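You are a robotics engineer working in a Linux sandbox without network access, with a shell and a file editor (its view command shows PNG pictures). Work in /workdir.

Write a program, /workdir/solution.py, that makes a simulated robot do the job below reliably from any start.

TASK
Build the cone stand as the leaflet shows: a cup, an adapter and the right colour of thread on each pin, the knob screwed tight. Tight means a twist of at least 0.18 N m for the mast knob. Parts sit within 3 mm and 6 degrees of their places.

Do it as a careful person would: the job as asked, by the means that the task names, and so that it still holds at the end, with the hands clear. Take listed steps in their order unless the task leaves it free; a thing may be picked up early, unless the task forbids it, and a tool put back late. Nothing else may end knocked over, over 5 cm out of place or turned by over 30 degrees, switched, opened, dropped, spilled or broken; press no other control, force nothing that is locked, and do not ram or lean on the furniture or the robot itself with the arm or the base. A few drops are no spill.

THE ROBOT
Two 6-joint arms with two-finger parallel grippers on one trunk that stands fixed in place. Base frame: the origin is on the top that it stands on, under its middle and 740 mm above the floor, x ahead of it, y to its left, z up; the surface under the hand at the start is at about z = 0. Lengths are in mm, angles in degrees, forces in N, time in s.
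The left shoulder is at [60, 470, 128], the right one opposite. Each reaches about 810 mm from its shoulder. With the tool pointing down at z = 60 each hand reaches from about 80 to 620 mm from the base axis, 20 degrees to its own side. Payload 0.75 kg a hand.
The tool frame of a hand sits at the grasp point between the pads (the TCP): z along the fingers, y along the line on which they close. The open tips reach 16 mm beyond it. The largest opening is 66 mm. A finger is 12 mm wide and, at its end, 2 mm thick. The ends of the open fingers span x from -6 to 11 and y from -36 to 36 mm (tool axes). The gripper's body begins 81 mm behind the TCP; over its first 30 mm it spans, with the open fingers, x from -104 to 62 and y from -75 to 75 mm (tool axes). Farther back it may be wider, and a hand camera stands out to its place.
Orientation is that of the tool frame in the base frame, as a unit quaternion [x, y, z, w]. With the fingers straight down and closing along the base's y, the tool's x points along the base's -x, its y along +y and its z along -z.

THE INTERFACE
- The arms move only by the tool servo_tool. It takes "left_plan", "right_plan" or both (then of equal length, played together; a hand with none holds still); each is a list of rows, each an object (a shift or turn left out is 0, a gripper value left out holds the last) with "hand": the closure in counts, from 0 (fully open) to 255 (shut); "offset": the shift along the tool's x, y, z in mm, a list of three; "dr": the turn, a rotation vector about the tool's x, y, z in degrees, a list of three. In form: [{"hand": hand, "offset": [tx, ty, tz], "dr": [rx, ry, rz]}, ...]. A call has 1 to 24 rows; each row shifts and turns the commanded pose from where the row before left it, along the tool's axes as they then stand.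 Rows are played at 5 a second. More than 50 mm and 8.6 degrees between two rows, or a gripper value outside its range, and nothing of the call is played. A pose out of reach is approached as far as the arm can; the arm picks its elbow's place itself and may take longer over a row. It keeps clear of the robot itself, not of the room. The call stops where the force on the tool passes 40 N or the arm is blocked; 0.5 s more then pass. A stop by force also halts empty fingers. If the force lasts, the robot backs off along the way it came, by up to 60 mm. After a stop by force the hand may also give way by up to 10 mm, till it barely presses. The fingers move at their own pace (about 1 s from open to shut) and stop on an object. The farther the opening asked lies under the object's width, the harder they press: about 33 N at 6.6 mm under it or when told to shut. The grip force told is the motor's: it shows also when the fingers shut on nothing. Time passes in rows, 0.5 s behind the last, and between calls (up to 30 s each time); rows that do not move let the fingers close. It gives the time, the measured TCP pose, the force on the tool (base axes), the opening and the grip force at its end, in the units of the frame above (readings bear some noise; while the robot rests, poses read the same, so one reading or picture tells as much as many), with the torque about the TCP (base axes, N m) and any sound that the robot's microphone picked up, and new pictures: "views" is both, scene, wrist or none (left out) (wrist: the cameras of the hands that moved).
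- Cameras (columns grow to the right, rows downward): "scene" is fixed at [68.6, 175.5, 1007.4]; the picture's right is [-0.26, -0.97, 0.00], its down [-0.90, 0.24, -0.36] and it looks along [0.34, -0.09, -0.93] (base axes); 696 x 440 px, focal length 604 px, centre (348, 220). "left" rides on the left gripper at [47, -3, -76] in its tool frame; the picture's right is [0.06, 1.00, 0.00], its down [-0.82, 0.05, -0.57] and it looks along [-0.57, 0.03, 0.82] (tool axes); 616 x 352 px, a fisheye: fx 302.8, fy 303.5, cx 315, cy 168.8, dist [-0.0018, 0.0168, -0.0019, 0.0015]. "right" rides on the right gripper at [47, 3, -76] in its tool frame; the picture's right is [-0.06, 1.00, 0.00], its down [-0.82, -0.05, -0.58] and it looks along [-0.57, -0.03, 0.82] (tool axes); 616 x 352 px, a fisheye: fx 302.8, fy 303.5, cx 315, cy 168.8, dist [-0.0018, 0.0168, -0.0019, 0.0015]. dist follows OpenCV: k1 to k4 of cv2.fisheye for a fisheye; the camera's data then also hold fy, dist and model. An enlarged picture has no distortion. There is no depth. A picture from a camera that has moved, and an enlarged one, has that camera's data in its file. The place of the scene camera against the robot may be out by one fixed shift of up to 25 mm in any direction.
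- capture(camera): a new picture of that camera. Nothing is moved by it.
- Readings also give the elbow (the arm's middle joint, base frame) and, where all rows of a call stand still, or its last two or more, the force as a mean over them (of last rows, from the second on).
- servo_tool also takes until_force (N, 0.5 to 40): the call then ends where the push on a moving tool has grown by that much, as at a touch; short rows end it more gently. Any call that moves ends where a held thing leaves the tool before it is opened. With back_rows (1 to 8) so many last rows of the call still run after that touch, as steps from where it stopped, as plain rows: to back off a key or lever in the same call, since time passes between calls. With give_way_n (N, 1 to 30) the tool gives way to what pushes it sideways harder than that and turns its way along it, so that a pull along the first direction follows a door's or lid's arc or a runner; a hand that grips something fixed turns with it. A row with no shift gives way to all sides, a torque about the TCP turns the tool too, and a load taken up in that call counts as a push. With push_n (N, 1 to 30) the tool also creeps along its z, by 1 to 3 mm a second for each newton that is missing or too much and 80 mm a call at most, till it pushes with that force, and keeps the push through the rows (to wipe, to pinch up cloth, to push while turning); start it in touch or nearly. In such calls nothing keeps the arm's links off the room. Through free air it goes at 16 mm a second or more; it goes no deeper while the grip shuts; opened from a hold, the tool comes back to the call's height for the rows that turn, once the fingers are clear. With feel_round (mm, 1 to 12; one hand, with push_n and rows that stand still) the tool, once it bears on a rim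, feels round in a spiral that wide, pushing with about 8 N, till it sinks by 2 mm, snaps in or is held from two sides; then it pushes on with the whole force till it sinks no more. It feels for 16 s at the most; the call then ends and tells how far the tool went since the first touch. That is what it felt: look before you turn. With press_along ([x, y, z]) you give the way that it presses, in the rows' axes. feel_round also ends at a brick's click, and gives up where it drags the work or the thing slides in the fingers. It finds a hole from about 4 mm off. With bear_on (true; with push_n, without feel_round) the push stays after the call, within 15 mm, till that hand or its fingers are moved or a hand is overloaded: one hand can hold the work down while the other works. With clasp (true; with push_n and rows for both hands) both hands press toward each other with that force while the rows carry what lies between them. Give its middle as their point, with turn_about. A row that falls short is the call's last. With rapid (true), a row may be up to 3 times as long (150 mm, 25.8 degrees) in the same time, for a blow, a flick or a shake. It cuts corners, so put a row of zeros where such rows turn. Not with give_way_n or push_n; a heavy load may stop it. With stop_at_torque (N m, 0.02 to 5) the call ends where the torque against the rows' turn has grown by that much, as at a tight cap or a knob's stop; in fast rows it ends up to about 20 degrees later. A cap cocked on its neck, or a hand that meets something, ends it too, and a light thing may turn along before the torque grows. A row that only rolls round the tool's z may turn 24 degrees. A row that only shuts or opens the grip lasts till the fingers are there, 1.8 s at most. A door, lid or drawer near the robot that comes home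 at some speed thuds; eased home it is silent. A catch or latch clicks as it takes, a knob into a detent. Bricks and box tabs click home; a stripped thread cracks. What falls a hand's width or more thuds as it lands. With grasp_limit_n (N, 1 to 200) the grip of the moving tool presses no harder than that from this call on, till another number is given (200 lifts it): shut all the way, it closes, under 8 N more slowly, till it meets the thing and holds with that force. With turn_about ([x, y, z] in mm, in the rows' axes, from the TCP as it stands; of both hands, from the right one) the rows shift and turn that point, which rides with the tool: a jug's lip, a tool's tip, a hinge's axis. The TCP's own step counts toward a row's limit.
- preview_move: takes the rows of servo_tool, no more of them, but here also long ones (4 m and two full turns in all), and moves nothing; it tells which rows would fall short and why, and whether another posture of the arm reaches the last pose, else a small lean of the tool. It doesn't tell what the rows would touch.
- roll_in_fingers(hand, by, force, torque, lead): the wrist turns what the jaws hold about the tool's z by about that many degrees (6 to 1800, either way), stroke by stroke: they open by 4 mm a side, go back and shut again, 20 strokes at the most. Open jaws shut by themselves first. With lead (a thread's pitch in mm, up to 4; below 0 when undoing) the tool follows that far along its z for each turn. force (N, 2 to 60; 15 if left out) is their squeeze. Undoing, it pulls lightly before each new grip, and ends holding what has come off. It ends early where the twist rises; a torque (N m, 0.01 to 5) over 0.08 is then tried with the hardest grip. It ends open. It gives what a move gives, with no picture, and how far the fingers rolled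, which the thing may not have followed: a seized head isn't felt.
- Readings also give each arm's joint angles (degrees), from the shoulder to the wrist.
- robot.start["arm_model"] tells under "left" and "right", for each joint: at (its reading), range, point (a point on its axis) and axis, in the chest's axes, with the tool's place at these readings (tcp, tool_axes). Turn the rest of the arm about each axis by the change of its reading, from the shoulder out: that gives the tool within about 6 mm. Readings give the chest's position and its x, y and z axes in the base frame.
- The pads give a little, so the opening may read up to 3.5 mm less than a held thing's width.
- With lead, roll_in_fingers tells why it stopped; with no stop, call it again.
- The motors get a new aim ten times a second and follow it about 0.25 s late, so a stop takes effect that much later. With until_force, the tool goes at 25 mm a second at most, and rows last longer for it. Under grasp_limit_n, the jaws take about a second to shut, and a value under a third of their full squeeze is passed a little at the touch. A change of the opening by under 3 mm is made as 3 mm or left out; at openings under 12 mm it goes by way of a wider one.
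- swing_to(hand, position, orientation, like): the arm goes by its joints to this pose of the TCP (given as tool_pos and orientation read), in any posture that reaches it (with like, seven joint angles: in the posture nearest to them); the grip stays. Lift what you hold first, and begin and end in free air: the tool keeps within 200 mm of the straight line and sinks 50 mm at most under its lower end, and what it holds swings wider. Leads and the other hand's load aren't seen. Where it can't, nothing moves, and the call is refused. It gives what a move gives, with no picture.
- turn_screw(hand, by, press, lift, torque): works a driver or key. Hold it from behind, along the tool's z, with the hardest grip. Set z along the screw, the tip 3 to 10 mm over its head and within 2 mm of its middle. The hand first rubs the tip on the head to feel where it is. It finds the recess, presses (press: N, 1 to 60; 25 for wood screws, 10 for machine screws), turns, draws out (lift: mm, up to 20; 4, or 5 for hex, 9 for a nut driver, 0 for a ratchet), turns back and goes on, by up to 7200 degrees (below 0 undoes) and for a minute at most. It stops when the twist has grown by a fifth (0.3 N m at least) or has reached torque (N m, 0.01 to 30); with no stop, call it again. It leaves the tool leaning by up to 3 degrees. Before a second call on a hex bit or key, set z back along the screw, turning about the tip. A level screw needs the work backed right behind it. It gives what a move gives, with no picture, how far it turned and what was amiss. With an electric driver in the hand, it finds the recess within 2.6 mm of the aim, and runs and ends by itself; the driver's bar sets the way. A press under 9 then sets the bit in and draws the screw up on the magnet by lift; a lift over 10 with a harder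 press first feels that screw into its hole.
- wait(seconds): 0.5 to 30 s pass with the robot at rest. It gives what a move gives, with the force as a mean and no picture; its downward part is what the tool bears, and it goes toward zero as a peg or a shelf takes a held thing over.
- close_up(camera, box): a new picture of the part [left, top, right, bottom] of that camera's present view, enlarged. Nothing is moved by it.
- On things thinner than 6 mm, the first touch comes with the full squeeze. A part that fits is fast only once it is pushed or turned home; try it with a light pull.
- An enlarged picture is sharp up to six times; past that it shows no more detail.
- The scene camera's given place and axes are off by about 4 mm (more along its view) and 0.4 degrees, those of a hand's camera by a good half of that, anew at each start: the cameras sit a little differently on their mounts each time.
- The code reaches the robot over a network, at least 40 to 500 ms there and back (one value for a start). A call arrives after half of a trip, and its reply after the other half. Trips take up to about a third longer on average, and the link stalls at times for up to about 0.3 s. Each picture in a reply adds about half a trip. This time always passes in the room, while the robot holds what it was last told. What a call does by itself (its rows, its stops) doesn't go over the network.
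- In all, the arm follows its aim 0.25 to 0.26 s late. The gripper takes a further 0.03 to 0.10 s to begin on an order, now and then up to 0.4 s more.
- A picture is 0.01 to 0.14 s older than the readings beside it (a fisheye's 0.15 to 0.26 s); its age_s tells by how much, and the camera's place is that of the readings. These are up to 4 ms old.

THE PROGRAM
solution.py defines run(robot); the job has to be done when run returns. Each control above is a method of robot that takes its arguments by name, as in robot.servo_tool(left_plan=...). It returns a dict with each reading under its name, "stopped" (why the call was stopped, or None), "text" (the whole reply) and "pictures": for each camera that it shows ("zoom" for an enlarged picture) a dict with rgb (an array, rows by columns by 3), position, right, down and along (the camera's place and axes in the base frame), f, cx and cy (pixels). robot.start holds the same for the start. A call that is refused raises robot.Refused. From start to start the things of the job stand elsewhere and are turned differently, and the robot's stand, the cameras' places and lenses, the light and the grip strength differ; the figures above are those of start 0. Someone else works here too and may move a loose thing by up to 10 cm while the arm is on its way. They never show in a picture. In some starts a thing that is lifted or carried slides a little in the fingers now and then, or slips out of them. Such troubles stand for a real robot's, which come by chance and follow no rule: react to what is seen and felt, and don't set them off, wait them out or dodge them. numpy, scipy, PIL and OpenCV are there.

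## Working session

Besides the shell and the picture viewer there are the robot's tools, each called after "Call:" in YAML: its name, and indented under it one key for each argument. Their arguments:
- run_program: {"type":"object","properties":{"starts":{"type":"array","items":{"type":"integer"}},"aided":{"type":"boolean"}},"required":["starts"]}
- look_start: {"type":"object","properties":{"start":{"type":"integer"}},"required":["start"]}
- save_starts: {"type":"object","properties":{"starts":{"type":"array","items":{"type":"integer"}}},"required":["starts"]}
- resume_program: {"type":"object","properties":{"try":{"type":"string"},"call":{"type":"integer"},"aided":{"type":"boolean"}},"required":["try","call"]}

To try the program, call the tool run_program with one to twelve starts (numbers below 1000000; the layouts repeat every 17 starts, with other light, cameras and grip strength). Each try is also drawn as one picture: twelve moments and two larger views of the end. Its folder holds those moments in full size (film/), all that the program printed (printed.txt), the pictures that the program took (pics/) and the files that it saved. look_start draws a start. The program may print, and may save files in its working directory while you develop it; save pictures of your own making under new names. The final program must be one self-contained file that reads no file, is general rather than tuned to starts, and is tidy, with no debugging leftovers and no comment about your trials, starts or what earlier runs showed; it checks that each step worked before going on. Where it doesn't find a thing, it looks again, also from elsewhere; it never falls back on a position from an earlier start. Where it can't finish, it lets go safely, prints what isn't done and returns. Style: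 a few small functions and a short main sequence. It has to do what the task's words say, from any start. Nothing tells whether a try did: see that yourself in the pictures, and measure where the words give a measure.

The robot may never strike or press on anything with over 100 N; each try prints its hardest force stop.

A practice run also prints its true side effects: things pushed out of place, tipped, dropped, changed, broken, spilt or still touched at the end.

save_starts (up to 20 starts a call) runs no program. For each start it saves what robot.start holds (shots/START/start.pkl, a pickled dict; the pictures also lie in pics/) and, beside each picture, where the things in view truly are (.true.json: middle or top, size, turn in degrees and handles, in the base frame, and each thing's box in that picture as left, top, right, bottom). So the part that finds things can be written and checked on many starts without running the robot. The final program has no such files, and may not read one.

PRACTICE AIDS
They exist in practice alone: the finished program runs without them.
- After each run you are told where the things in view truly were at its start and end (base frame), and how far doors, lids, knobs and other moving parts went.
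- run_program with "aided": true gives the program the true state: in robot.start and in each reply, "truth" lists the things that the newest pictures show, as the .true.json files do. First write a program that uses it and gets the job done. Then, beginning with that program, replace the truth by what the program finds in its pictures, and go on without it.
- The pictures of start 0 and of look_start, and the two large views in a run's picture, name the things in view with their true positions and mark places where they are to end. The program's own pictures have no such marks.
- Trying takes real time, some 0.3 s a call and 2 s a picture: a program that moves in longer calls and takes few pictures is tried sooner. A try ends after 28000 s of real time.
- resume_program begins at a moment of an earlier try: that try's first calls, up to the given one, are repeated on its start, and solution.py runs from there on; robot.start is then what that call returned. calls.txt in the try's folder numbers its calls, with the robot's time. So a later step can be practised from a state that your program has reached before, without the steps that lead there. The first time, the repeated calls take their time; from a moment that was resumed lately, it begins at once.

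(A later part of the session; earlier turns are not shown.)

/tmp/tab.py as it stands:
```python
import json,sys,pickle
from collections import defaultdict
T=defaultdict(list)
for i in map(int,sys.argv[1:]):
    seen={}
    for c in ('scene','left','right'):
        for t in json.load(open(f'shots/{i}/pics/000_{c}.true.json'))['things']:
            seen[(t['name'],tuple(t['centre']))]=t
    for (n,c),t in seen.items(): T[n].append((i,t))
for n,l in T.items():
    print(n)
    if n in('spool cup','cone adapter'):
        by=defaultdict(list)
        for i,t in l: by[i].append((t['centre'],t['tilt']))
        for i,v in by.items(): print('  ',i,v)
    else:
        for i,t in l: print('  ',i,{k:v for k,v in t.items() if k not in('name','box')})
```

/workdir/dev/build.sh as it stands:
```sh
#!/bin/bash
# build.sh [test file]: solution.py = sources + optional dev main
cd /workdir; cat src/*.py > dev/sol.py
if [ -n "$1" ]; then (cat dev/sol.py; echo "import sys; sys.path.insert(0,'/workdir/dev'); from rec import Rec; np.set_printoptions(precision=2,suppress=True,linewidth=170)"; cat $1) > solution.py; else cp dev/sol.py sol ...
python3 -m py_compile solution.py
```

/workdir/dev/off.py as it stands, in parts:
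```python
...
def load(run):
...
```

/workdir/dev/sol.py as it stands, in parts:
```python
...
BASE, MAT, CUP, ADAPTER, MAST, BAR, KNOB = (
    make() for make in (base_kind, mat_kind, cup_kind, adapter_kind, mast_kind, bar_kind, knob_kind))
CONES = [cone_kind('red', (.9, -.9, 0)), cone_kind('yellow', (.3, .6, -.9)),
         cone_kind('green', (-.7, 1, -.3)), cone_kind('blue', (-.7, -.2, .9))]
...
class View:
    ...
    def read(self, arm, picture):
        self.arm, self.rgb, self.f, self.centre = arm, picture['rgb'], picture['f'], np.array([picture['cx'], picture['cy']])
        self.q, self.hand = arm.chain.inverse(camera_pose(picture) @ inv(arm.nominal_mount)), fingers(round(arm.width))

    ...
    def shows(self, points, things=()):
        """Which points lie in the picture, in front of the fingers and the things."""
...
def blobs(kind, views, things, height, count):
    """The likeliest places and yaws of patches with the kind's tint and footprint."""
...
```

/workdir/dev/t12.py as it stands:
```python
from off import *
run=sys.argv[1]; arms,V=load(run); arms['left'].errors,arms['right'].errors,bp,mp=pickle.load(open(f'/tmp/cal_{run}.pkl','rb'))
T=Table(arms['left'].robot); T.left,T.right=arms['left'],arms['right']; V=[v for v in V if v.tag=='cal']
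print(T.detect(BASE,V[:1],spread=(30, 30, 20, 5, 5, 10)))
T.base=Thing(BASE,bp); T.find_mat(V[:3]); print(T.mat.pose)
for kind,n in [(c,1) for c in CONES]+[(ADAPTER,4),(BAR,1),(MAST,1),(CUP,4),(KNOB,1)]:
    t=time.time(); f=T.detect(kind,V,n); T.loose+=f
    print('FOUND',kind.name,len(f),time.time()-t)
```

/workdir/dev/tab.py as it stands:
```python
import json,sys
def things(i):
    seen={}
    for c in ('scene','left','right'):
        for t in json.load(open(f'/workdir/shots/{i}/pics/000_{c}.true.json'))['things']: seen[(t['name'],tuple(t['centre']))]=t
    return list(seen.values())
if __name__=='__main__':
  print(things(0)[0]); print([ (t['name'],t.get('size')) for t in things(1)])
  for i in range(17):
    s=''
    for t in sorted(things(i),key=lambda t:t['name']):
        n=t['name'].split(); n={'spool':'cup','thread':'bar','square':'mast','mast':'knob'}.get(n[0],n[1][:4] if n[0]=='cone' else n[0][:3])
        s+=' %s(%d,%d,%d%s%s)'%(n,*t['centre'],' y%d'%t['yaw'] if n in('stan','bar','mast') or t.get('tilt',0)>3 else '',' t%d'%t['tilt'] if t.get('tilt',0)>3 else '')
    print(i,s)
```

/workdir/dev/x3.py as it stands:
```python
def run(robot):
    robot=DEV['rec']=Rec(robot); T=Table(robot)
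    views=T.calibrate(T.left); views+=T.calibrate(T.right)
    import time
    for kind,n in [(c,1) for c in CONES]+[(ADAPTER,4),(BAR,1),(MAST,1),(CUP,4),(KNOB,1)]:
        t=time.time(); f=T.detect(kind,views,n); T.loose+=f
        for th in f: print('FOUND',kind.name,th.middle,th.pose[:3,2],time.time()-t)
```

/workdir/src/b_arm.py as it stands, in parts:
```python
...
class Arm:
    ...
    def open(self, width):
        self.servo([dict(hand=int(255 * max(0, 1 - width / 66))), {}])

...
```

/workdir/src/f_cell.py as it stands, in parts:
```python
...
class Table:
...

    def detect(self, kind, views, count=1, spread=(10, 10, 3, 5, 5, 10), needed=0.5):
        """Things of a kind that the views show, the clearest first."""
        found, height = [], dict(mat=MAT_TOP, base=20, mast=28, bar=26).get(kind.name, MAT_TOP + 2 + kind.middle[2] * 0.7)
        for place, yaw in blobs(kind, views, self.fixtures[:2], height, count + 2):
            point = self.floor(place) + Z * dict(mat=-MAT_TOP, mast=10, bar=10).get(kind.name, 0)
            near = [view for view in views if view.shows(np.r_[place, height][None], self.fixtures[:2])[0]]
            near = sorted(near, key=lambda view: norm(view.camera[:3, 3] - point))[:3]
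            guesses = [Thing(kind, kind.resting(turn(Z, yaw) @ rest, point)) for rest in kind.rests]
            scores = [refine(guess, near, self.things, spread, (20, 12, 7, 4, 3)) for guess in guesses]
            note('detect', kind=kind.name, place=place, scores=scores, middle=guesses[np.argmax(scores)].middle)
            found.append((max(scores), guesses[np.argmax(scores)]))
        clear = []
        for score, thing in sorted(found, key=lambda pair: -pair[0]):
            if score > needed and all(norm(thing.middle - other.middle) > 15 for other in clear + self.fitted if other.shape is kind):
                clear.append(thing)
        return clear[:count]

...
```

View /workdir/start0/pics/000_scene.png

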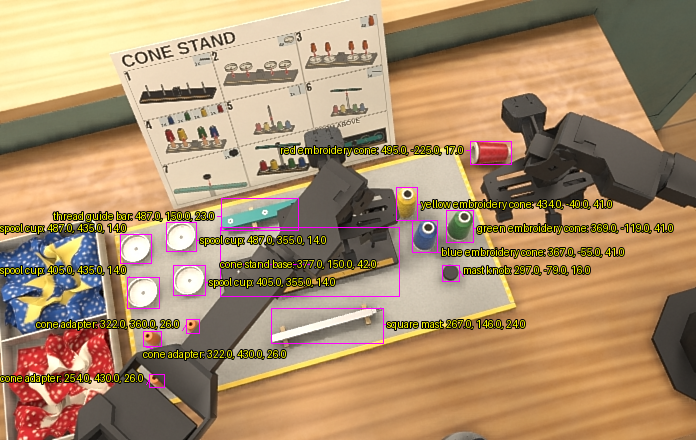

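```bash
cd /workdir; python3 dev/tab.py; ls /tmp/*.pkl; ls runs/009_start0 runs/009_start0/pics | head -40
```

```text
{'name': 'cone stand base', 'centre': [377.0, 150.0, 42.0], 'size': [300.0, 80.0, 68.0], 'yaw': -90.0, 'tilt': 0, 'foot_top_z': [8.0, 76.0], 'box': [458, 41, 651, 144]}
[('cone stand base', [300.0, 80.0, 68.0]), ('spool cup', [51.0, 51.0, 11.0]), ('cone adapter', [22.0, 22.0, 36.0]), ('red embroidery cone', [41.0, 39.0, 66.0]), ('spool cup', [51.0, 51.0, 11.0]), ('cone adapter', [22.0, 22.0, 36.0]), ('yellow embroidery cone', [41.0, 39.0, 66.0]), ('spool cup', [51.0, 51.0, 11.0]), ('cone adapter', [22.0, 22.0, 36.0]), ('green embroidery cone', [41.0, 39.0, 66.0]), ('spool cup', [51.0, 51.0, 11.0]), ('cone adapter', [22.0, 22.0, 36.0]), ('blue embroidery cone', [41.0, 39.0, 66.0]), ('square mast', [12.0, 12.0, 188.0]), ('thread guide bar', [258.0, 22.0, 9.0]), ('mast knob', [26.0, 26.0, 16.0])]
0  blu(367,-55,41) adap(322,360,26) adap(254,360,26) adap(322,430,26) adap(254,430,26) stan(377,150,42 y-90) gre(369,-119,41) knob(297,-79,16) red(495,-225,17 y168 t95) cup(487,355,14) cup(405,355,14) cup(487,435,14) cup(405,435,14) mast(267,146,24 y127 t90) bar(487,150,23 y-90) yel(434,-40,41)
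1  blu(367,-55,41) adap(322,360,26) adap(254,360,26) adap(322,430,26) adap(254,430,26) stan(377,150,42 y-90) gre(367,-133,41) knob(296,-104,16) red(589,-136,17 y97 t95) cup(487,355,14) cup(405,355,14) cup(487,435,14) cup(405,435,14) mast(267,146,24 y126 t90) bar(487,150,23 y-90) yel(438,-68,41)
2  blu(367,-55,41) adap(322,360,26) adap(254,360,26) adap(322,430,26) adap(254,430,26) stan(377,150,42 y-90) gre(367,-133,41) knob(268,-92,16) red(595,-131,17 y67 t95) cup(487,355,14) cup(405,355,14) cup(487,435,14) cup(405,435,14) mast(267,146,24 y129 t90) bar(487,150,23 y-90) yel(458,-30,41)
3  blu(367,-55,41) adap(337,328,26) adap(254,360,26) adap(322,430,26) adap(254,430,26) stan(377,150,42 y-90) gre(374,-120,41) knob(213,39,16) red(470,-137,41) cup(487,355,14) cup(405,355,14) cup(487,435,14) cup(405,435,14) mast(267,146,24 y134 t90) bar(487,150,23 y-90) yel(494,-50,41)
4  blu(367,-55,41) adap(322,360,26) adap(254,360,26) adap(322,430,26) adap(260,443,26) stan(377,150,42 y-90) gre(363,-142,41) knob(213,-100,16) red(436,-228,17 y16 t95) cup(487,355,14) cup(405,355,14) cup(487,435,14) cup(405,435,14) mast(267,146,24 y128 t90) bar(487,150,23 y-90) yel(480,-60,41)
5  blu(367,-55,41) adap(322,360,26) adap(254,360,26) adap(322,430,26) adap(254,430,26) stan(377,150,42 y-90) gre(388,-254,33) knob(244,-64,16) red(594,-142,17 y-86 t95) cup(487,355,14) cup(405,355,14) cup(487,435,14) cup(405,435,14) mast(267,146,24 y134 t90) bar(487,150,23 y-90) yel(457,-55,41)
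6  blu(367,-55,41) adap(322,360,26) adap(254,360,26) adap(322,430,26) adap(254,430,26) stan(376,137,42 y79) gre(351,-120,41) knob(235,-22,16) red(504,-99,41) cup(487,355,14) cup(405,355,14) cup(487,435,14) cup(405,435,14) mast(267,146,24 y123 t90) bar(487,150,23 y-90) yel(499,-29,41)
7  blu(367,-55,41) adap(322,360,26) adap(254,360,26) adap(322,430,26) adap(254,430,26) stan(377,150,42 y-90) gre(367,-133,41) knob(263,0,16) red(582,-193,17 y-121 t95) cup(487,355,14) cup(405,355,14) cup(487,435,14) cup(405,435,14) mast(267,146,24 y126 t90) bar(487,150,23 y-90) yel(434,-52,41)
8  blu(367,-55,41) adap(322,360,26) adap(254,360,26) adap(322,430,26) adap(254,430,26) stan(377,150,42 y-90) gre(371,-119,41) knob(279,-15,16) red(480,-120,41) cup(487,355,14) cup(405,355,14) cup(487,435,14) cup(405,435,14) mast(267,146,24 y133 t90) bar(487,150,23 y-90) yel(457,-55,41)
9  blu(367,-55,41) adap(322,360,26) adap(254,360,26) adap(322,430,26) adap(254,430,26) stan(377,150,42 y-90) gre(379,-234,17 y-3 t95) knob(243,-38,16) red(486,-115,41) cup(487,355,14) cup(405,355,14) cup(487,435,14) cup(405,435,14) mast(267,146,24 y138 t90) bar(487,150,23 y-90) yel(457,-55,41)
10  blu(367,-55,41) adap(322,360,26) adap(254,360,26) adap(322,430,26) adap(254,430,26) stan(397,154,42 y80) gre(376,-126,41) knob(281,5,16) red(590,-107,17 y-109 t95) cup(487,355,14) cup(405,355,14) cup(487,435,14) cup(405,435,14) mast(267,146,24 y167 t90) bar(487,150,23 y-90) yel(457,-55,41)
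11  blu(367,-55,41) adap(322,360,26) adap(254,360,26) adap(322,430,26) adap(254,430,26) stan(377,150,42 y-90) gre(358,-192,37 y36 t14) knob(243,7,16) red(477,-138,41) cup(487,355,14) cup(405,355,14) cup(487,435,14) cup(405,435,14) mast(267,146,24 y139 t90) bar(487,150,23 y-90) yel(506,-28,41)
12  blu(364,-119,41) adap(322,310,26) adap(254,310,26) adap(322,380,26) adap(254,380,26) stan(377,100,42 y-90) gre(370,-215,41) knob(259,-162,16) red(514,-180,41) cup(487,305,14) cup(405,305,14) cup(487,385,14) cup(405,385,14) mast(267,96,24 y131 t90) bar(487,100,23 y-90) yel(432,-119,41)
13  blu(367,-55,41) adap(322,360,26) adap(254,360,26) adap(322,430,26) adap(254,430,26) stan(377,150,42 y-90) gre(357,-167,41) knob(263,-93,16) red(526,-120,41) cup(487,355,14) cup(405,355,14) cup(487,435,14) cup(405,435,14) mast(267,146,24 y134 t90) bar(487,150,23 y-90) yel(457,-55,41)
14  blu(367,-55,41) adap(322,360,26) adap(254,360,26) adap(322,430,26) adap(254,430,26) stan(377,150,42 y-90) gre(372,-168,41) knob(191,46,13 y102 t88) red(489,-165,41) cup(487,355,14) cup(405,355,14) cup(487,435,14) cup(405,435,14) mast(267,146,24 y137 t90) bar(487,150,23 y-90) yel(487,-59,41)
15  blu(367,-155,41) adap(322,260,26) adap(254,260,26) adap(322,330,26) adap(254,330,26) stan(377,50,42 y-90) gre(367,-233,41) knob(213,-87,16) red(463,-246,41) cup(487,255,14) cup(405,255,14) cup(487,335,14) cup(405,335,14) mast(267,46,24 y130 t90) bar(487,50,23 y-90) yel(457,-155,41)
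16  blu(367,-55,41) adap(322,360,26) adap(254,360,26) adap(322,430,26) adap(254,430,26) stan(377,150,42 y-90) gre(367,-133,41) knob(219,-11,16) red(482,-141,41) cup(487,355,14) cup(405,355,14) cup(487,435,14) cup(405,435,14) mast(267,146,24 y129 t90) bar(487,150,23 y-90) yel(428,-59,41)
/tmp/bundle.pkl
/tmp/cal_009_start0.pkl
/tmp/cal_009_start12.pkl
/tmp/cal_009_start14.pkl
/tmp/cams.pkl
/tmp/dims.pkl
runs/009_start0:
calls.txt
film
film.png
pics
printed.txt
rec.pkl
solution.py

runs/009_start0/pics:
000_left.json
000_left.png
000_right.json
000_right.png
000_scene.json
000_scene.png
006_zoom.json
006_zoom.png
008_zoom.json
008_zoom.png
011_zoom.json
011_zoom.png
013_zoom.json
013_zoom.png
016_zoom.json
016_zoom.png
020_zoom.json
020_zoom.png
024_zoom.json
024_zoom.png
027_zoom.json
027_zoom.png
031_zoom.json
031_zoom.png
035_zoom.json
035_zoom.png
038_zoom.json
038_zoom.png
040_zoom.json
040_zoom.png
```

```bash
cd /workdir; python3 - <<'E'
import re
p='src/f_cell.py'; s=open(p).read()
s=s.replace("blobs(kind, views, self.fixtures[:2], height, count + 2)","blobs(kind, views, self.things, height, count + 3)")
s=s.replace("view.shows(np.r_[place, height][None], self.fixtures[:2])[0]]","view.shows(np.r_[place, height][None], self.things)[0]]")
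s=s.replace("spread=(10, 10, 3, 5, 5, 10), needed=0.5)","spread=(10, 10, 3, 5, 5, 10), needed=0.62)")
open(p,'w').write(s)
for p in ('dev/t12.py','dev/x3.py'):
    s=open(p).read()
    s=s.replace("[(c,1) for c in CONES]+[(ADAPTER,4),(BAR,1),(MAST,1),(CUP,4),(KNOB,1)]","[(BAR,1),(MAST,1),(CUP,4)]+[(c,1) for c in CONES]+[(ADAPTER,4),(KNOB,1)]")
    open(p,'w').write(s)
E
dev/build.sh dev/x3.py; cd dev; python3 t12.py 009_start14 | cut -c1-200; python3 - <<'E'
from off import *
arms,V=load('009_start0'); a=arms['left']; print(np.degrees(a.chain.low),np.degrees(a.chain.high),np.degrees(a.q)); print(a.chain.points,a.chain.axes)
E
```

```text
 detect kind=base place=[374. 153.] scores=[0.68 0.97] middle=[375.35 153.24  42.34]
 detect kind=base place=[374.  69.] scores=[0.31 0.59] middle=[376.68  53.55  41.21]
 detect kind=base place=[374. 219.] scores=[0.3  0.61] middle=[375.42 210.62  43.29]
 detect kind=base place=[371.   3.] scores=[0.24 0.47] middle=[378.   -15.02  36.94]
[<sol.Thing object at 0x7f59a9565220>]
 detect kind=mat place=[368. 153.] scores=[0.87] middle=[370.42 153.63   0.  ]
 detect kind=mat place=[698.  99.] scores=[0.62] middle=[682.28  98.88   0.  ]
 detect kind=mat place=[698. 402.] scores=[0.61] middle=[679.88 409.85  -0.  ]
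 detect kind=mat place=[ 698. -210.] scores=[0.37] middle=[ 684.52 -210.1    -0.  ]
[[  0.01   1.     0.   370.42]
 [ -1.     0.01   0.   153.63]
 [  0.     0.     1.     0.  ]
 [  0.     0.     0.     1.  ]]
 detect kind=bar place=[485. 156.] scores=[0.93] middle=[485.34 154.19  22.83]
 detect kind=bar place=[485. 126.] scores=[0.44] middle=[485.47 134.52  22.66]
 detect kind=bar place=[485. 186.] scores=[0.33] middle=[487.05 196.52  19.29]
 detect kind=bar place=[485.  96.] scores=[0.45] middle=[485.92  98.83  22.17]
FOUND bar 1 1.662548542022705
 detect kind=mast place=[266. 153.] scores=[0.68 0.8 ] middle=[265.   155.33  23.49]
 detect kind=mast place=[266. 183.] scores=[0.58 0.53] middle=[264.82 183.43  23.24]
 detect kind=mast place=[266. 213.] scores=[0.52 0.55] middle=[264.62 209.72  23.13]
 detect kind=mast place=[266. 255.] scores=[0.2  0.29] middle=[264.55 254.53  22.08]
FOUND mast 1 1.901658296585083
 detect kind=cup place=[401. 441.] scores=[0.95] middle=[401.27 438.35  14.16]
 detect kind=cup place=[485. 444.] scores=[0.94] middle=[483.21 438.83  14.4 ]
 detect kind=cup place=[401. 360.] scores=[0.96] middle=[401.84 358.55  13.96]
 detect kind=cup place=[488. 360.] scores=[0.96] middle=[483.84 359.32  13.92]
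 detect kind=cup place=[284. 447.] scores=[0.38] middle=[281.65 445.89   6.39]
 detect kind=cup place=[500.  -3.] scores=[0.25] middle=[498.78  -2.    12.7 ]
 detect kind=cup place=[305. 105.] scores=[0.15] middle=[308.93 103.47  11.71]
FOUND cup 4 1.5767242908477783
 detect kind=red cone place=[ 488. -162.] scores=[0.96 0.21 0.14 0.27 0.24 0.28 0.24 0.16 0.2 ] middle=[ 489.7  -161.13   41.76]
 detect kind=red cone place=[320. 360.] scores=[0.12 0.07 0.1  0.14 0.15 0.13 0.04 0.04 0.03] middle=[328.1  344.37  25.97]
 detect kind=red cone place=[320. 426.] scores=[0.22 0.03 0.08 0.12 0.1  0.14 0.07 0.07 0.09] middle=[307.76 431.13  41.11]
 detect kind=red cone place=[260. 360.] scores=[0.09 0.12 0.15 0.18 0.18 0.13 0.09 0.1  0.07] middle=[249.05 341.36  25.55]
FOUND red cone 1 2.9542746543884277
 detect kind=yellow cone place=[491. -51.] scores=[0.91 0.2  0.33 0.21 0.28 0.24 0.3  0.29 0.22] middle=[486.83 -55.08  42.31]
 detect kind=yellow cone place=[320. 360.] scores=[0.12 0.07 0.03 0.14 0.15 0.13 0.04 0.03 0.03] middle=[328.16 344.23  25.95]
 detect kind=yellow cone place=[515. 111.] scores=[0.06 0.07 0.12 0.09 0.12 0.15 0.12 0.51 0.14] middle=[500.62 111.28  28.66]
 detect kind=yellow cone place=[515. 261.] scores=[0.09 0.06 0.12 0.15 0.08 0.17 0.13 0.09 0.07] middle=[508.11 261.25  26.35]
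FOUND yellow cone 1 2.985969305038452
 detect kind=green cone place=[479. 126.] scores=[0.08 0.11 0.09 0.29 0.1  0.05 0.08 0.33 0.11] middle=[476.91 135.6   24.28]
 detect kind=green cone place=[479. 234.] scores=[0.11 0.1  0.08 0.32 0.14 0.07 0.07 0.37 0.12] middle=[478.8  240.01  20.36]
 detect kind=green cone place=[479. 183.] scores=[0.09 0.14 0.06 0.38 0.09 0.06 0.05 0.37 0.08] middle=[479.21 176.08  20.45]
 detect kind=green cone place=[479.  69.] scores=[0.1  0.11 0.16 0.27 0.17 0.07 0.11 0.45 0.13] middle=[476.43  57.04  25.73]
FOUND green cone 0 3.228869676589966
 detect kind=blue cone place=[476. 123.] scores=[0.08 0.11 0.09 0.25 0.1  0.05 0.08 0.27 0.09] middle=[475.5  114.54  26.6 ]
 detect kind=blue cone place=[476.  63.] scores=[0.15 0.17 0.15 0.27 0.16 0.09 0.14 0.24 0.13] middle=[477.18  59.    24.41]
 detect kind=blue cone place=[476. 249.] scores=[0.11 0.1  0.11 0.31 0.09 0.07 0.11 0.31 0.14] middle=[478.5  250.73  20.76]
 detect kind=blue cone place=[368. -51.] scores=[0.95 0.13 0.26 0.26 0.24 0.19 0.3  0.15 0.23] middle=[366.7  -51.98  42.08]
FOUND blue cone 1 3.092463254928589
 detect kind=adapter place=[317. 435.] scores=[0.96 0.15 0.18 0.24 0.36 0.22 0.18 0.31 0.23] middle=[318.25 432.95  26.11]
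 detect kind=adapter place=[317. 363.] scores=[0.97 0.26 0.25 0.16 0.37 0.26 0.17 0.2  0.2 ] middle=[318.89 362.94  26.26]
 detect kind=adapter place=[248. 363.] scores=[0.96 0.26 0.31 0.21 0.47 0.51 0.24 0.18 0.27] middle=[250.72 362.42  26.03]
 detect kind=adapter place=[248. 435.] scores=[0.97 0.23 0.21 0.61 0.62 0.23 0.35 0.41 0.35] middle=[249.99 432.72  25.89]
 detect kind=adapter place=[521. 111.] scores=[0.08 0.06 0.11 0.18 0.15 0.1  0.12 0.27 0.15] middle=[511.82 109.51  23.3 ]
 detect kind=adapter place=[521. 261.] scores=[0.12 0.06 0.09 0.14 0.06 0.1  0.06 0.15 0.1 ] middle=[522.42 263.12  14.27]
 detect kind=adapter place=[521.  63.] scores=[0.11 0.22 0.16 0.18 0.21 0.18 0.16 0.3  0.17] middle=[511.6   63.8   20.71]
FOUND adapter 4 4.508493900299072
 detect kind=knob place=[191.  45.] scores=[0.43 0.67 0.39 0.34 0.37 0.71 0.44 0.45 0.51] middle=[189.4   47.43  11.95]
 detect kind=knob place=[239. 477.] scores=[0.31 0.15 0.24 0.37 0.31 0.27 0.18 0.32 0.34] middle=[242.39 474.91  13.49]
 detect kind=knob place=[509. 480.] scores=[0.5  0.32 0.47 0.49 0.42 0.45 0.58 0.54 0.52] middle=[507.97 478.79  13.24]
 detect kind=knob place=[437. 480.] scores=[0.29 0.27 0.36 0.33 0.31 0.27 0.27 0.29 0.28] middle=[439.28 479.66  13.63]
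FOUND knob 1 2.978562593460083
[-175. -104.    2. -175. -105. -175.] [175.  70. 178. 175. 126. 175.] [ 22.56 -33.22 115.97  -0.03  97.18  -7.9 ]
[[ 59.71 470.02  80.1 ]
 [ 59.71 470.02 128.1 ]
 [157.16 342.46 388.5 ]
 [277.93 184.31 408.6 ]
 [338.26 105.34 418.7 ]
 [336.66 107.13 313.9 ]] [[ 0.    0.   -1.  ]
 [ 0.79  0.61  0.  ]
 [ 0.79  0.61  0.  ]
 [-0.6   0.79 -0.1 ]
 [ 0.79  0.61 -0.  ]
 [ 0.02 -0.02  1.  ]]
```

Call:
run_program:
  starts: [0,6,15]

```text
start 0: the program ran to its end; ended at 93 s after 40 calls; force stops 0; side effects: none; picture: runs/010_start0/film.png
truly, at the start (base frame, mm): cone stand base middle [377.0, 150.0, 42.0], turned -90.0 degrees; spool cup middle [487.0, 355.0, 14.0], turned 90.0 degrees; cone adapter middle [322.0, 360.0, 26.0], turned 90.0 degrees; red embroidery cone middle [495.0, -225.0, 17.0], turned 168.0 degrees; spool cup middle [405.0, 355.0, 14.0], turned 90.0 degrees; cone adapter middle [254.0, 360.0, 26.0], turned 90.0 degrees; yellow embroidery cone middle [434.0, -40.0, 41.0], turned -78.0 degrees; spool cup middle [487.0, 435.0, 14.0], turned 90.0 degrees; cone adapter middle [322.0, 430.0, 26.0], turned 90.0 degrees; green embroidery cone middle [369.0, -119.0, 41.0], turned -89.0 degrees; spool cup middle [405.0, 435.0, 14.0], turned 90.0 degrees; cone adapter middle [254.0, 430.0, 26.0], turned 90.0 degrees; blue embroidery cone middle [367.0, -55.0, 41.0], turned 90.0 degrees; square mast middle [267.0, 146.0, 24.0], turned 127.0 degrees; thread guide bar middle [487.0, 150.0, 23.0], turned -90.0 degrees; mast knob middle [297.0, -79.0, 16.0], turned 25.0 degrees
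truly, at the end (base frame, mm): cone stand base middle [377.0, 150.0, 42.0], turned -90.0 degrees; spool cup middle [487.0, 355.0, 14.0], turned 90.0 degrees; cone adapter middle [322.0, 360.0, 26.0], turned 90.0 degrees; red embroidery cone middle [495.0, -225.0, 17.0], turned 168.0 degrees; spool cup middle [405.0, 355.0, 14.0], turned 90.0 degrees; cone adapter middle [254.0, 360.0, 26.0], turned 90.0 degrees; yellow embroidery cone middle [434.0, -40.0, 41.0], turned -78.0 degrees; spool cup middle [487.0, 435.0, 14.0], turned 90.0 degrees; cone adapter middle [322.0, 430.0, 26.0], turned 90.0 degrees; green embroidery cone middle [369.0, -119.0, 41.0], turned -89.0 degrees; spool cup middle [405.0, 435.0, 14.0], turned 90.0 degrees; cone adapter middle [254.0, 430.0, 26.0], turned 90.0 degrees; blue embroidery cone middle [367.0, -55.0, 41.0], turned 90.0 degrees; square mast middle [267.0, 146.0, 24.0], turned 127.0 degrees; thread guide bar middle [487.0, 150.0, 23.0], turned -90.0 degrees; mast knob middle [297.0, -79.0, 16.0], turned 25.0 degrees
8 0.08 0.06 0.12 0.35 0.11] middle=[486.51 191.65  19.88]
40 detect kind=green cone place=[488. 243.] scores=[0.11 0.13 0.13 0.28 0.15 0.11 0.09 0.33 0.08] middle=[484.51 244.17  23.39]
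40 detect kind=blue cone place=[ 80. -15.] scores=[0.08 0.12 0.1  0.22 0.06 0.02 0.07 0.22 0.12] middle=[ 53.2  -13.18  20.85]
40 detect kind=blue cone place=[482. 132.] scores=[0.12 0.11 0.08 0.25 0.09 0.09 0.07 0.26 0.14] middle=[483.09 119.77  25.69]
40 detect kind=blue cone place=[377. -48.] scores=[0.93 0.25 0.16 0.3  0.24 0.34 0.18 0.28 0.18] middle=[375.4  -48.54  42.36]
40 detect kind=blue cone place=[482.  69.] scores=[0.14 0.22 0.17 0.27 0.16 0.13 0.15 0.21 0.19] middle=[485.68  70.31  23.08]
FOUND blue cone [375.4  -48.54  42.36] [ 0. -0.  1.] 3.655532121658325
40 detect kind=adapter place=[254. 438.] scores=[0.91 0.35 0.16 0.35 0.48 0.25 0.22 0.4  0.33] middle=[255.72 435.08  25.37]
40 detect kind=adapter place=[326. 435.] scores=[0.94 0.36 0.23 0.42 0.3  0.32 0.21 0.41 0.27] middle=[323.89 435.87  25.62]
40 detect kind=adapter place=[323. 366.] scores=[0.94 0.18 0.22 0.2  0.26 0.24 0.28 0.27 0.2 ] middle=[325.09 365.33  26.51]
40 detect kind=adapter place=[257. 366.] scores=[0.94 0.36 0.21 0.24 0.49 0.52 0.22 0.27 0.29] middle=[256.85 364.66  25.74]
40 detect kind=adapter place=[347. 156.] scores=[0.18 0.08 0.03 0.24 0.08 0.06 0.08 0.25 0.04] middle=[353.78 155.75  19.6 ]
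40 detect kind=adapter place=[350. 126.] scores=[0.16 0.09 0.05 0.33 0.09 0.3  0.14 0.33 0.06] middle=[354.15 123.62  18.47]
40 detect kind=adapter place=[350.  90.] scores=[0.13 0.01 0.07 0.27 0.1  0.25 0.15 0.33 0.06] middle=[354.76  91.13  19.5 ]
FOUND adapter [256.85 364.66  25.74] [ 0.01 -0.    1.  ] 5.920439720153809
FOUND adapter [325.09 365.33  26.51] [ 0.01 -0.01  1.  ] 5.920585870742798
FOUND adapter [323.89 435.87  25.62] [ 0.   -0.01  1.  ] 5.920660018920898
FOUND adapter [255.72 435.08  25.37] [ 0.02 -0.01  1.  ] 5.920727729797363
40 detect kind=knob place=[305. -75.] scores=[0.95 0.39 0.41 0.36 0.46 0.52 0.51 0.4  0.42] middle=[306.05 -73.57  15.95]
40 detect kind=knob place=[482.  63.] scores=[0.49 0.3  0.36 0.26 0.3  0.44 0.31 0.35 0.4 ] middle=[483.18  64.59  17.03]
40 detect kind=knob place=[473. 483.] scores=[0.44 0.56 0.51 0.41 0.37 0.59 0.52 0.44 0.52] middle=[474.81 481.81  13.03]
40 detect kind=knob place=[242. 480.] scores=[0.25 0.25 0.19 0.3  0.38 0.33 0.2  0.31 0.31] middle=[242.34 484.16  12.92]
FOUND knob [306.05 -73.57  15.95] [-0.05 -0.01  1.  ] 2.725576162338257

start 6: the program ran to its end; ended at 92 s after 40 calls; force stops 0; side effects: none; picture: runs/010_start6/film.png
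truly, at the start (base frame, mm): cone stand base middle [376.0, 137.0, 42.0], turned 79.0 degrees; spool cup middle [487.0, 355.0, 14.0], turned 90.0 degrees; cone adapter middle [322.0, 360.0, 26.0], turned 90.0 degrees; red embroidery cone middle [504.0, -99.0, 41.0], turned -168.0 degrees; spool cup middle [405.0, 355.0, 14.0], turned 90.0 degrees; cone adapter middle [254.0, 360.0, 26.0], turned 90.0 degrees; yellow embroidery cone middle [499.0, -29.0, 41.0], turned -48.0 degrees; spool cup middle [487.0, 435.0, 14.0], turned 90.0 degrees; cone adapter middle [322.0, 430.0, 26.0], turned 90.0 degrees; green embroidery cone middle [351.0, -120.0, 41.0], turned 110.0 degrees; spool cup middle [405.0, 435.0, 14.0], turned 90.0 degrees; cone adapter middle [254.0, 430.0, 26.0], turned 90.0 degrees; blue embroidery cone middle [367.0, -55.0, 41.0], turned 90.0 degrees; square mast middle [267.0, 146.0, 24.0], turned 123.0 degrees; thread guide bar middle [487.0, 150.0, 23.0], turned -90.0 degrees; mast knob middle [235.0, -22.0, 16.0], turned 41.0 degrees
truly, at the end (base frame, mm): cone stand base middle [376.0, 137.0, 42.0], turned 79.0 degrees; spool cup middle [487.0, 355.0, 14.0], turned 90.0 degrees; cone adapter middle [322.0, 360.0, 26.0], turned 90.0 degrees; red embroidery cone middle [504.0, -99.0, 41.0], turned -168.0 degrees; spool cup middle [405.0, 355.0, 14.0], turned 90.0 degrees; cone adapter middle [254.0, 360.0, 26.0], turned 90.0 degrees; yellow embroidery cone middle [499.0, -29.0, 41.0], turned -48.0 degrees; spool cup middle [487.0, 435.0, 14.0], turned 90.0 degrees; cone adapter middle [322.0, 430.0, 26.0], turned 90.0 degrees; green embroidery cone middle [351.0, -120.0, 41.0], turned 110.0 degrees; spool cup middle [405.0, 435.0, 14.0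], turned 90.0 degrees; cone adapter middle [254.0, 430.0, 26.0], turned 90.0 degrees; blue embroidery cone middle [367.0, -55.0, 41.0], turned 90.0 degrees; square mast middle [267.0, 146.0, 24.0], turned 123.0 degrees; thread guide bar middle [487.0, 150.0, 23.0], turned -90.0 degrees; mast knob middle [235.0, -22.0, 16.0], turned 41.0 degrees
]
40 detect kind=green cone place=[476. 177.] scores=[0.09 0.15 0.07 0.21 0.07 0.08 0.1  0.27 0.05] middle=[474.68 183.8   21.83]
40 detect kind=green cone place=[476. 231.] scores=[0.11 0.14 0.08 0.27 0.09 0.06 0.11 0.29 0.08] middle=[473.43 236.39  24.01]
40 detect kind=blue cone place=[473. 126.] scores=[0.09 0.1  0.07 0.08 0.12 0.08 0.07 0.35 0.14] middle=[476.1  131.47  18.89]
40 detect kind=blue cone place=[473. 177.] scores=[0.1  0.15 0.09 0.22 0.06 0.08 0.06 0.26 0.12] middle=[474.7  183.83  21.77]
40 detect kind=blue cone place=[473. 246.] scores=[0.12 0.16 0.12 0.32 0.07 0.16 0.14 0.22 0.12] middle=[473.68 246.91  23.44]
40 detect kind=blue cone place=[470.  60.] scores=[0.1  0.17 0.13 0.1  0.16 0.1  0.14 0.25 0.11] middle=[483.01  55.57  29.99]
40 detect kind=adapter place=[317. 432.] scores=[0.8  0.33 0.44 0.61 0.42 0.36 0.39 0.46 0.28] middle=[316.38 430.09  26.86]
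40 detect kind=adapter place=[245. 432.] scores=[0.73 0.31 0.25 0.38 0.39 0.28 0.25 0.37 0.28] middle=[248.15 429.14  27.45]
40 detect kind=adapter place=[314. 360.] scores=[0.75 0.22 0.23 0.27 0.29 0.16 0.21 0.15 0.22] middle=[316.02 358.98  27.8 ]
40 detect kind=adapter place=[245. 360.] scores=[0.69 0.26 0.22 0.22 0.37 0.31 0.19 0.17 0.36] middle=[247.39 359.25  26.5 ]
40 detect kind=adapter place=[428. 255.] scores=[0.26 0.5  0.25 0.51 0.14 0.18 0.16 0.42 0.14] middle=[422.15 251.52  17.76]
40 detect kind=adapter place=[518. 213.] scores=[0.11 0.06 0.11 0.16 0.11 0.1  0.1  0.13 0.12] middle=[518.82 210.29  20.12]
40 detect kind=adapter place=[518. 252.] scores=[0.11 0.04 0.11 0.16 0.09 0.08 0.1  0.15 0.12] middle=[519.2  258.61  18.97]
FOUND adapter [316.38 430.09  26.86] [-0.   -0.02  1.  ] 5.975522994995117
FOUND adapter [316.02 358.98  27.8 ] [ 0.02 -0.01  1.  ] 5.97572135925293
FOUND adapter [248.15 429.14  27.45] [ 0.03 -0.    1.  ] 5.975796937942505
FOUND adapter [247.39 359.25  26.5 ] [ 0.03 -0.01  1.  ] 5.975897550582886
40 detect kind=knob place=[230. -24.] scores=[0.78 0.3  0.38 0.39 0.41 0.26 0.5  0.54 0.5 ] middle=[230.61 -22.05  17.48]
40 detect kind=knob place=[455. 474.] scores=[0.36 0.39 0.38 0.32 0.35 0.32 0.41 0.37 0.31] middle=[452.94 474.25  10.86]
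40 detect kind=knob place=[425. 474.] scores=[0.4  0.32 0.4  0.35 0.36 0.47 0.31 0.45 0.36] middle=[420.2  472.64  13.55]
40 detect kind=knob place=[500. 474.] scores=[0.45 0.33 0.35 0.38 0.3  0.55 0.31 0.36 0.37] middle=[505.43 467.78  11.46]
FOUND knob [230.61 -22.05  17.48] [-0.03 -0.01  1.  ] 4.117003679275513

start 15: the program ran to its end; ended at 95 s after 40 calls; force stops 0; side effects: none; picture: runs/010_start15/film.png
truly, at the start (base frame, mm): cone stand base middle [377.0, 50.0, 42.0], turned -90.0 degrees; spool cup middle [487.0, 255.0, 14.0], turned 90.0 degrees; cone adapter middle [322.0, 260.0, 26.0], turned 90.0 degrees; red embroidery cone middle [463.0, -246.0, 41.0], turned 128.0 degrees; spool cup middle [405.0, 255.0, 14.0], turned 90.0 degrees; cone adapter middle [254.0, 260.0, 26.0], turned 90.0 degrees; yellow embroidery cone middle [457.0, -155.0, 41.0], turned 90.0 degrees; spool cup middle [487.0, 335.0, 14.0], turned 90.0 degrees; cone adapter middle [322.0, 330.0, 26.0], turned 90.0 degrees; green embroidery cone middle [367.0, -233.0, 41.0], turned 90.0 degrees; spool cup middle [405.0, 335.0, 14.0], turned 90.0 degrees; cone adapter middle [254.0, 330.0, 26.0], turned 90.0 degrees; blue embroidery cone middle [367.0, -155.0, 41.0], turned 90.0 degrees; square mast middle [267.0, 46.0, 24.0], turned 130.0 degrees; thread guide bar middle [487.0, 50.0, 23.0], turned -90.0 degrees; mast knob middle [213.0, -87.0, 16.0], turned 170.0 degrees
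truly, at the end (base frame, mm): cone stand base middle [377.0, 50.0, 42.0], turned -90.0 degrees; spool cup middle [487.0, 255.0, 14.0], turned 90.0 degrees; cone adapter middle [322.0, 260.0, 26.0], turned 90.0 degrees; red embroidery cone middle [463.0, -246.0, 41.0], turned 128.0 degrees; spool cup middle [405.0, 255.0, 14.0], turned 90.0 degrees; cone adapter middle [254.0, 260.0, 26.0], turned 90.0 degrees; yellow embroidery cone middle [457.0, -155.0, 41.0], turned 90.0 degrees; spool cup middle [487.0, 335.0, 14.0], turned 90.0 degrees; cone adapter middle [322.0, 330.0, 26.0], turned 90.0 degrees; green embroidery cone middle [367.0, -233.0, 41.0], turned 90.0 degrees; spool cup middle [405.0, 335.0, 14.0], turned 90.0 degrees; cone adapter middle [254.0, 330.0, 26.0], turned 90.0 degrees; blue embroidery cone middle [367.0, -155.0, 41.0], turned 90.0 degrees; square mast middle [267.0, 46.0, 24.0], turned 130.0 degrees; thread guide bar middle [487.0, 50.0, 23.0], turned -90.0 degrees; mast knob middle [213.0, -87.0, 16.0], turned 170.0 degrees
1 0.09 0.08 0.1  0.23 0.08] middle=[482.1   78.13  20.16]
40 detect kind=green cone place=[485. 123.] scores=[0.11 0.14 0.09 0.29 0.1  0.08 0.09 0.32 0.1 ] middle=[481.48 131.04  23.71]
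40 detect kind=blue cone place=[476.  21.] scores=[0.12 0.11 0.09 0.07 0.06 0.08 0.07 0.22 0.19] middle=[479.53  19.41  23.26]
40 detect kind=blue cone place=[476. -45.] scores=[0.14 0.22 0.14 0.28 0.15 0.12 0.13 0.29 0.23] middle=[476.01 -51.48  27.01]
40 detect kind=blue cone place=[479.  69.] scores=[0.09 0.16 0.13 0.17 0.1  0.1  0.07 0.17 0.12] middle=[480.98  73.41  23.02]
40 detect kind=blue cone place=[ 368. -159.] scores=[0.94 0.2  0.17 0.31 0.19 0.33 0.19 0.22 0.16] middle=[ 365.37 -160.11   41.47]
FOUND blue cone [ 365.37 -160.11   41.47] [ 0. -0.  1.] 4.2784600257873535
40 detect kind=adapter place=[326. 327.] scores=[0.92 0.3  0.18 0.33 0.36 0.23 0.28 0.28 0.23] middle=[325.91 326.1   23.52]
40 detect kind=adapter place=[257. 327.] scores=[0.89 0.29 0.29 0.43 0.39 0.28 0.31 0.44 0.31] middle=[258.17 326.32  26.39]
40 detect kind=adapter place=[257. 258.] scores=[0.78 0.34 0.2  0.16 0.48 0.27 0.25 0.21 0.31] middle=[257.18 256.66  24.49]
40 detect kind=adapter place=[326. 258.] scores=[0.85 0.23 0.18 0.23 0.25 0.16 0.22 0.2  0.24] middle=[325.41 255.4   24.47]
40 detect kind=adapter place=[521.  -3.] scores=[0.08 0.21 0.14 0.25 0.17 0.07 0.15 0.23 0.16] middle=[514.75   1.12  19.46]
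40 detect kind=adapter place=[344.  60.] scores=[0.12 0.02 0.06 0.21 0.08 0.38 0.15 0.26 0.06] middle=[357.71  58.4   17.44]
40 detect kind=adapter place=[524.  75.] scores=[0.14 0.04 0.1  0.14 0.1  0.11 0.09 0.17 0.14] middle=[523.51  79.83  19.08]
FOUND adapter [325.91 326.1   23.52] [-0.01  0.01  1.  ] 7.03767204284668
FOUND adapter [258.17 326.32  26.39] [ 0.01 -0.02  1.  ] 7.037911891937256
FOUND adapter [325.41 255.4   24.47] [-0.  0.  1.] 7.03799295425415
FOUND adapter [257.18 256.66  24.49] [ 0.01 -0.    1.  ] 7.038064956665039
40 detect kind=knob place=[473. 369.] scores=[0.25 0.44 0.47 0.46 0.43 0.43 0.4  0.51 0.37] middle=[477.14 373.24  13.46]
40 detect kind=knob place=[209. -90.] scores=[0.93 0.53 0.55 0.55 0.39 0.44 0.43 0.43 0.37] middle=[212.59 -90.14  16.44]
40 detect kind=knob place=[473.   6.] scores=[0.17 0.35 0.21 0.15 0.21 0.48 0.21 0.26 0.3 ] middle=[474.97   2.62  15.47]
40 detect kind=knob place=[476. 138.] scores=[0.3  0.42 0.32 0.21 0.42 0.49 0.49 0.28 0.28] middle=[475.85 136.91  18.62]
FOUND knob [212.59 -90.14  16.44] [ 0.   -0.02  1.  ] 3.29746675491333
```

```bash
cd /workdir; for s in 0 6 15; do grep -E "calibrated|kind=base|kind=mat |FOUND" runs/010_start$s/printed.txt | cut -c1-260; echo; done
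```

```text
5 detect kind=base place=[365. 144.] scores=[0.44 0.97] middle=[369.07 144.76  42.04]
5 detect kind=base place=[371.  51.] scores=[0.29 0.63] middle=[373.58  44.9   42.68]
5 detect kind=base place=[362. 210.] scores=[0.26 0.57] middle=[364.65 204.26  47.02]
5 detect kind=base place=[377. -48.] scores=[0.24 0.47] middle=[379.88 -50.84  31.02]
9 detect kind=mat place=[377. 156.] scores=[0.94] middle=[379.12 156.61  -0.  ]
9 detect kind=mat place=[698.  66.] scores=[0.4] middle=[692.99  66.59  -0.  ]
9 detect kind=mat place=[698. 402.] scores=[0.48] middle=[688.05 413.71  -0.  ]
9 detect kind=mat place=[389. -93.] scores=[0.5] middle=[382.17 -88.76  -0.  ]
25 calibrated side=left score=0.94 errors=[-0.03  0.02 -1.67  0.2  -0.01  0.02  0.09 -0.24  0.08 -2.66 -0.46 -2.08  2.71 -0.1  -0.04 -0.29 -0.19  0.03] base=[382.49 156.27   8.     0.     0.   -89.27]
28 detect kind=base place=[371. 144.] scores=[0.45 0.97] middle=[377.5  151.98  39.26]
28 detect kind=base place=[371. 210.] scores=[0.3  0.59] middle=[374.02 237.75  47.28]
28 detect kind=base place=[374.  75.] scores=[0.31 0.64] middle=[376.17  82.25  52.35]
28 detect kind=base place=[374.   9.] scores=[0.2 0.4] middle=[383.43   1.17  29.89]
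40 calibrated side=right score=0.95 errors=[12.76  4.66 -1.66  0.26  0.2   0.1   0.61 -0.57  1.   -0.26 -0.71  0.86  3.64  1.84 -3.86 -0.04 -0.09 -0.01] base=[382.49 156.27   8.     0.     0.   -89.27]
FOUND bar [492.43 157.83  23.13] [ 0.02 -0.    1.  ] 2.0825605392456055
FOUND mast [272.55 151.13  23.6 ] [ 0.01 -1.    0.  ] 2.418616533279419
FOUND cup [407.95 361.43  14.22] [-0.01 -0.02  1.  ] 1.8691515922546387
FOUND cup [488.64 441.67  15.21] [-0.01 -0.03  1.  ] 1.8692982196807861
FOUND cup [489.91 362.43  14.5 ] [-0.02 -0.02  1.  ] 1.8693737983703613
FOUND cup [406.94 441.61  13.92] [-0.02 -0.03  1.  ] 1.8694543838500977
FOUND red cone [ 504.8  -217.42   19.18] [-0.2  -0.98 -0.08] 4.05609130859375
FOUND yellow cone [442.13 -32.92  42.08] [-0.  0.  1.] 3.7341432571411133
FOUND blue cone [375.4  -48.54  42.36] [ 0. -0.  1.] 3.655532121658325
FOUND adapter [256.85 364.66  25.74] [ 0.01 -0.    1.  ] 5.920439720153809
FOUND adapter [325.09 365.33  26.51] [ 0.01 -0.01  1.  ] 5.920585870742798
FOUND adapter [323.89 435.87  25.62] [ 0.   -0.01  1.  ] 5.920660018920898
FOUND adapter [255.72 435.08  25.37] [ 0.02 -0.01  1.  ] 5.920727729797363
FOUND knob [306.05 -73.57  15.95] [-0.05 -0.01  1.  ] 2.725576162338257

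5 detect kind=base place=[374. 129.] scores=[0.84 0.26] middle=[377.81 128.66  44.81]
5 detect kind=base place=[389. 192.] scores=[0.51 0.39] middle=[385.8  188.55  54.  ]
5 detect kind=base place=[362.  45.] scores=[0.52 0.43] middle=[355.64  40.81  46.92]
5 detect kind=base place=[353. -24.] scores=[0.29 0.25] middle=[359.79 -21.26  26.61]
9 detect kind=mat place=[365. 147.] scores=[0.87] middle=[365.81 149.32  -0.  ]
9 detect kind=mat place=[698.  93.] scores=[0.39] middle=[677.14  85.41  -0.  ]
9 detect kind=mat place=[698. 393.] scores=[0.53] middle=[679.64 407.94  -0.  ]
9 detect kind=mat place=[371. 408.] scores=[0.68] middle=[367.36 393.61   0.  ]
25 calibrated side=left score=0.88 errors=[-0.06 -0.01  1.03 -0.18 -0.15 -0.   -0.    0.65 -0.09  0.1   1.42  1.83  1.74 -0.85  0.43  0.08 -0.16 -0.02] base=[370.96 136.65   8.     0.     0.    79.24]
28 detect kind=base place=[371. 126.] scores=[0.81 0.35] middle=[383.03 129.03  40.43]
28 detect kind=base place=[389. 189.] scores=[0.61 0.39] middle=[402.68 212.79  33.85]
28 detect kind=base place=[362.  60.] scores=[0.52 0.41] middle=[369.31  73.63  37.21]
28 detect kind=base place=[353.  -6.] scores=[0.26 0.17] middle=[356.13  15.22  35.5 ]
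40 calibrated side=right score=0.84 errors=[-2.4  -1.65  2.29 -0.02  0.02  0.1   0.63  0.17  0.39 -0.69 -0.92 -3.24 -0.09  0.1  -1.34 -0.28 -0.26 -0.05] base=[370.96 136.65   8.     0.     0.    79.24]
FOUND bar [481.81 150.03  21.56] [ 0.02 -0.    1.  ] 1.301788091659546
FOUND mast [261.57 134.93  23.18] [ 0.01 -1.    0.  ] 1.5625438690185547
FOUND cup [398.16 433.32  15.16] [-0.01 -0.03  1.  ] 1.709003210067749
FOUND cup [479.79 433.99  14.51] [-0.01 -0.03  1.  ] 1.7092714309692383
FOUND cup [480.88 355.22  13.12] [-0.01 -0.02  1.  ] 1.7093486785888672
FOUND cup [398.38 354.63  14.77] [0.01 0.   1.  ] 1.7094171047210693
FOUND red cone [500.03 -98.51  42.6 ] [ 0.   -0.01  1.  ] 3.9376585483551025
FOUND yellow cone [495.04 -28.3   41.87] [0.01 0.   1.  ] 4.056931734085083
FOUND adapter [316.38 430.09  26.86] [-0.   -0.02  1.  ] 5.975522994995117
FOUND adapter [316.02 358.98  27.8 ] [ 0.02 -0.01  1.  ] 5.97572135925293
FOUND adapter [248.15 429.14  27.45] [ 0.03 -0.    1.  ] 5.975796937942505
FOUND adapter [247.39 359.25  26.5 ] [ 0.03 -0.01  1.  ] 5.975897550582886
FOUND knob [230.61 -22.05  17.48] [-0.03 -0.01  1.  ] 4.117003679275513

5 detect kind=base place=[380.  69.] scores=[0.4  0.97] middle=[382.97  56.49  34.91]
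5 detect kind=base place=[ 698. -420.] scores=[0.16 0.43] middle=[ 706.86 -395.79   25.91]
5 detect kind=base place=[374. -36.] scores=[0.3  0.57] middle=[381.36 -33.53  38.34]
5 detect kind=base place=[377. 135.] scores=[0.27 0.56] middle=[384.09 134.7   41.02]
9 detect kind=mat place=[374.  45.] scores=[0.9] middle=[373.92  46.53  -0.  ]
9 detect kind=mat place=[698. -45.] scores=[0.33] middle=[685.49 -29.48  -0.  ]
9 detect kind=mat place=[371. 303.] scores=[0.7] middle=[375.13 292.29   0.  ]
9 detect kind=mat place=[698. 204.] scores=[0.44] middle=[686.37 191.38   0.  ]
25 calibrated side=left score=0.92 errors=[ 0.03 -0.06 -0.15  0.22  0.32 -0.01 -0.07 -0.21 -0.57  1.6  -0.44  0.06  0.94 -2.3  -2.37 -0.09  0.04  0.03] base=[377.74  44.82   8.    -0.    -0.   -90.65]
28 detect kind=base place=[383.  36.] scores=[0.47 0.97] middle=[390.09  49.49  34.45]
28 detect kind=base place=[386. -30.] scores=[0.25 0.57] middle=[388.33 -22.42  50.15]
28 detect kind=base place=[383. 102.] scores=[0.33 0.58] middle=[385.14  82.8   49.15]
28 detect kind=base place=[698. 561.] scores=[0.37 0.39] middle=[686.26 563.83  38.3 ]
40 calibrated side=right score=0.93 errors=[-7.52 -6.    1.43  0.21  0.61 -0.26 -1.61 -0.31 -0.73  3.58  0.13  0.18  3.64 -0.59 -0.76  0.17  0.14  0.01] base=[377.74  44.82   8.    -0.    -0.   -90.65]
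FOUND bar [487.77  43.97  21.84] [ 0.02 -0.01  1.  ] 1.3101279735565186
FOUND mast [267.82  48.03  23.31] [-0.01 -1.    0.  ] 1.9477202892303467
FOUND cup [490.55 328.35  14.61] [-0.02 -0.02  1.  ] 1.8215465545654297
FOUND cup [408.54 328.85  14.35] [-0.  0.  1.] 1.8217105865478516
FOUND cup [408.42 249.38  12.68] [-0.02  0.    1.  ] 1.8217902183532715
FOUND cup [490.13 248.24  14.1 ] [-0.01 -0.01  1.  ] 1.8218631744384766
FOUND red cone [ 460.27 -252.54   42.55] [-0.01 -0.    1.  ] 3.7765560150146484
FOUND yellow cone [ 455.7  -161.28   41.38] [-0. -0.  1.] 4.140804767608643
FOUND blue cone [ 365.37 -160.11   41.47] [ 0. -0.  1.] 4.2784600257873535
FOUND adapter [325.91 326.1   23.52] [-0.01  0.01  1.  ] 7.03767204284668
FOUND adapter [258.17 326.32  26.39] [ 0.01 -0.02  1.  ] 7.037911891937256
FOUND adapter [325.41 255.4   24.47] [-0.  0.  1.] 7.03799295425415
FOUND adapter [257.18 256.66  24.49] [ 0.01 -0.    1.  ] 7.038064956665039
FOUND knob [212.59 -90.14  16.44] [ 0.   -0.02  1.  ] 3.29746675491333
```

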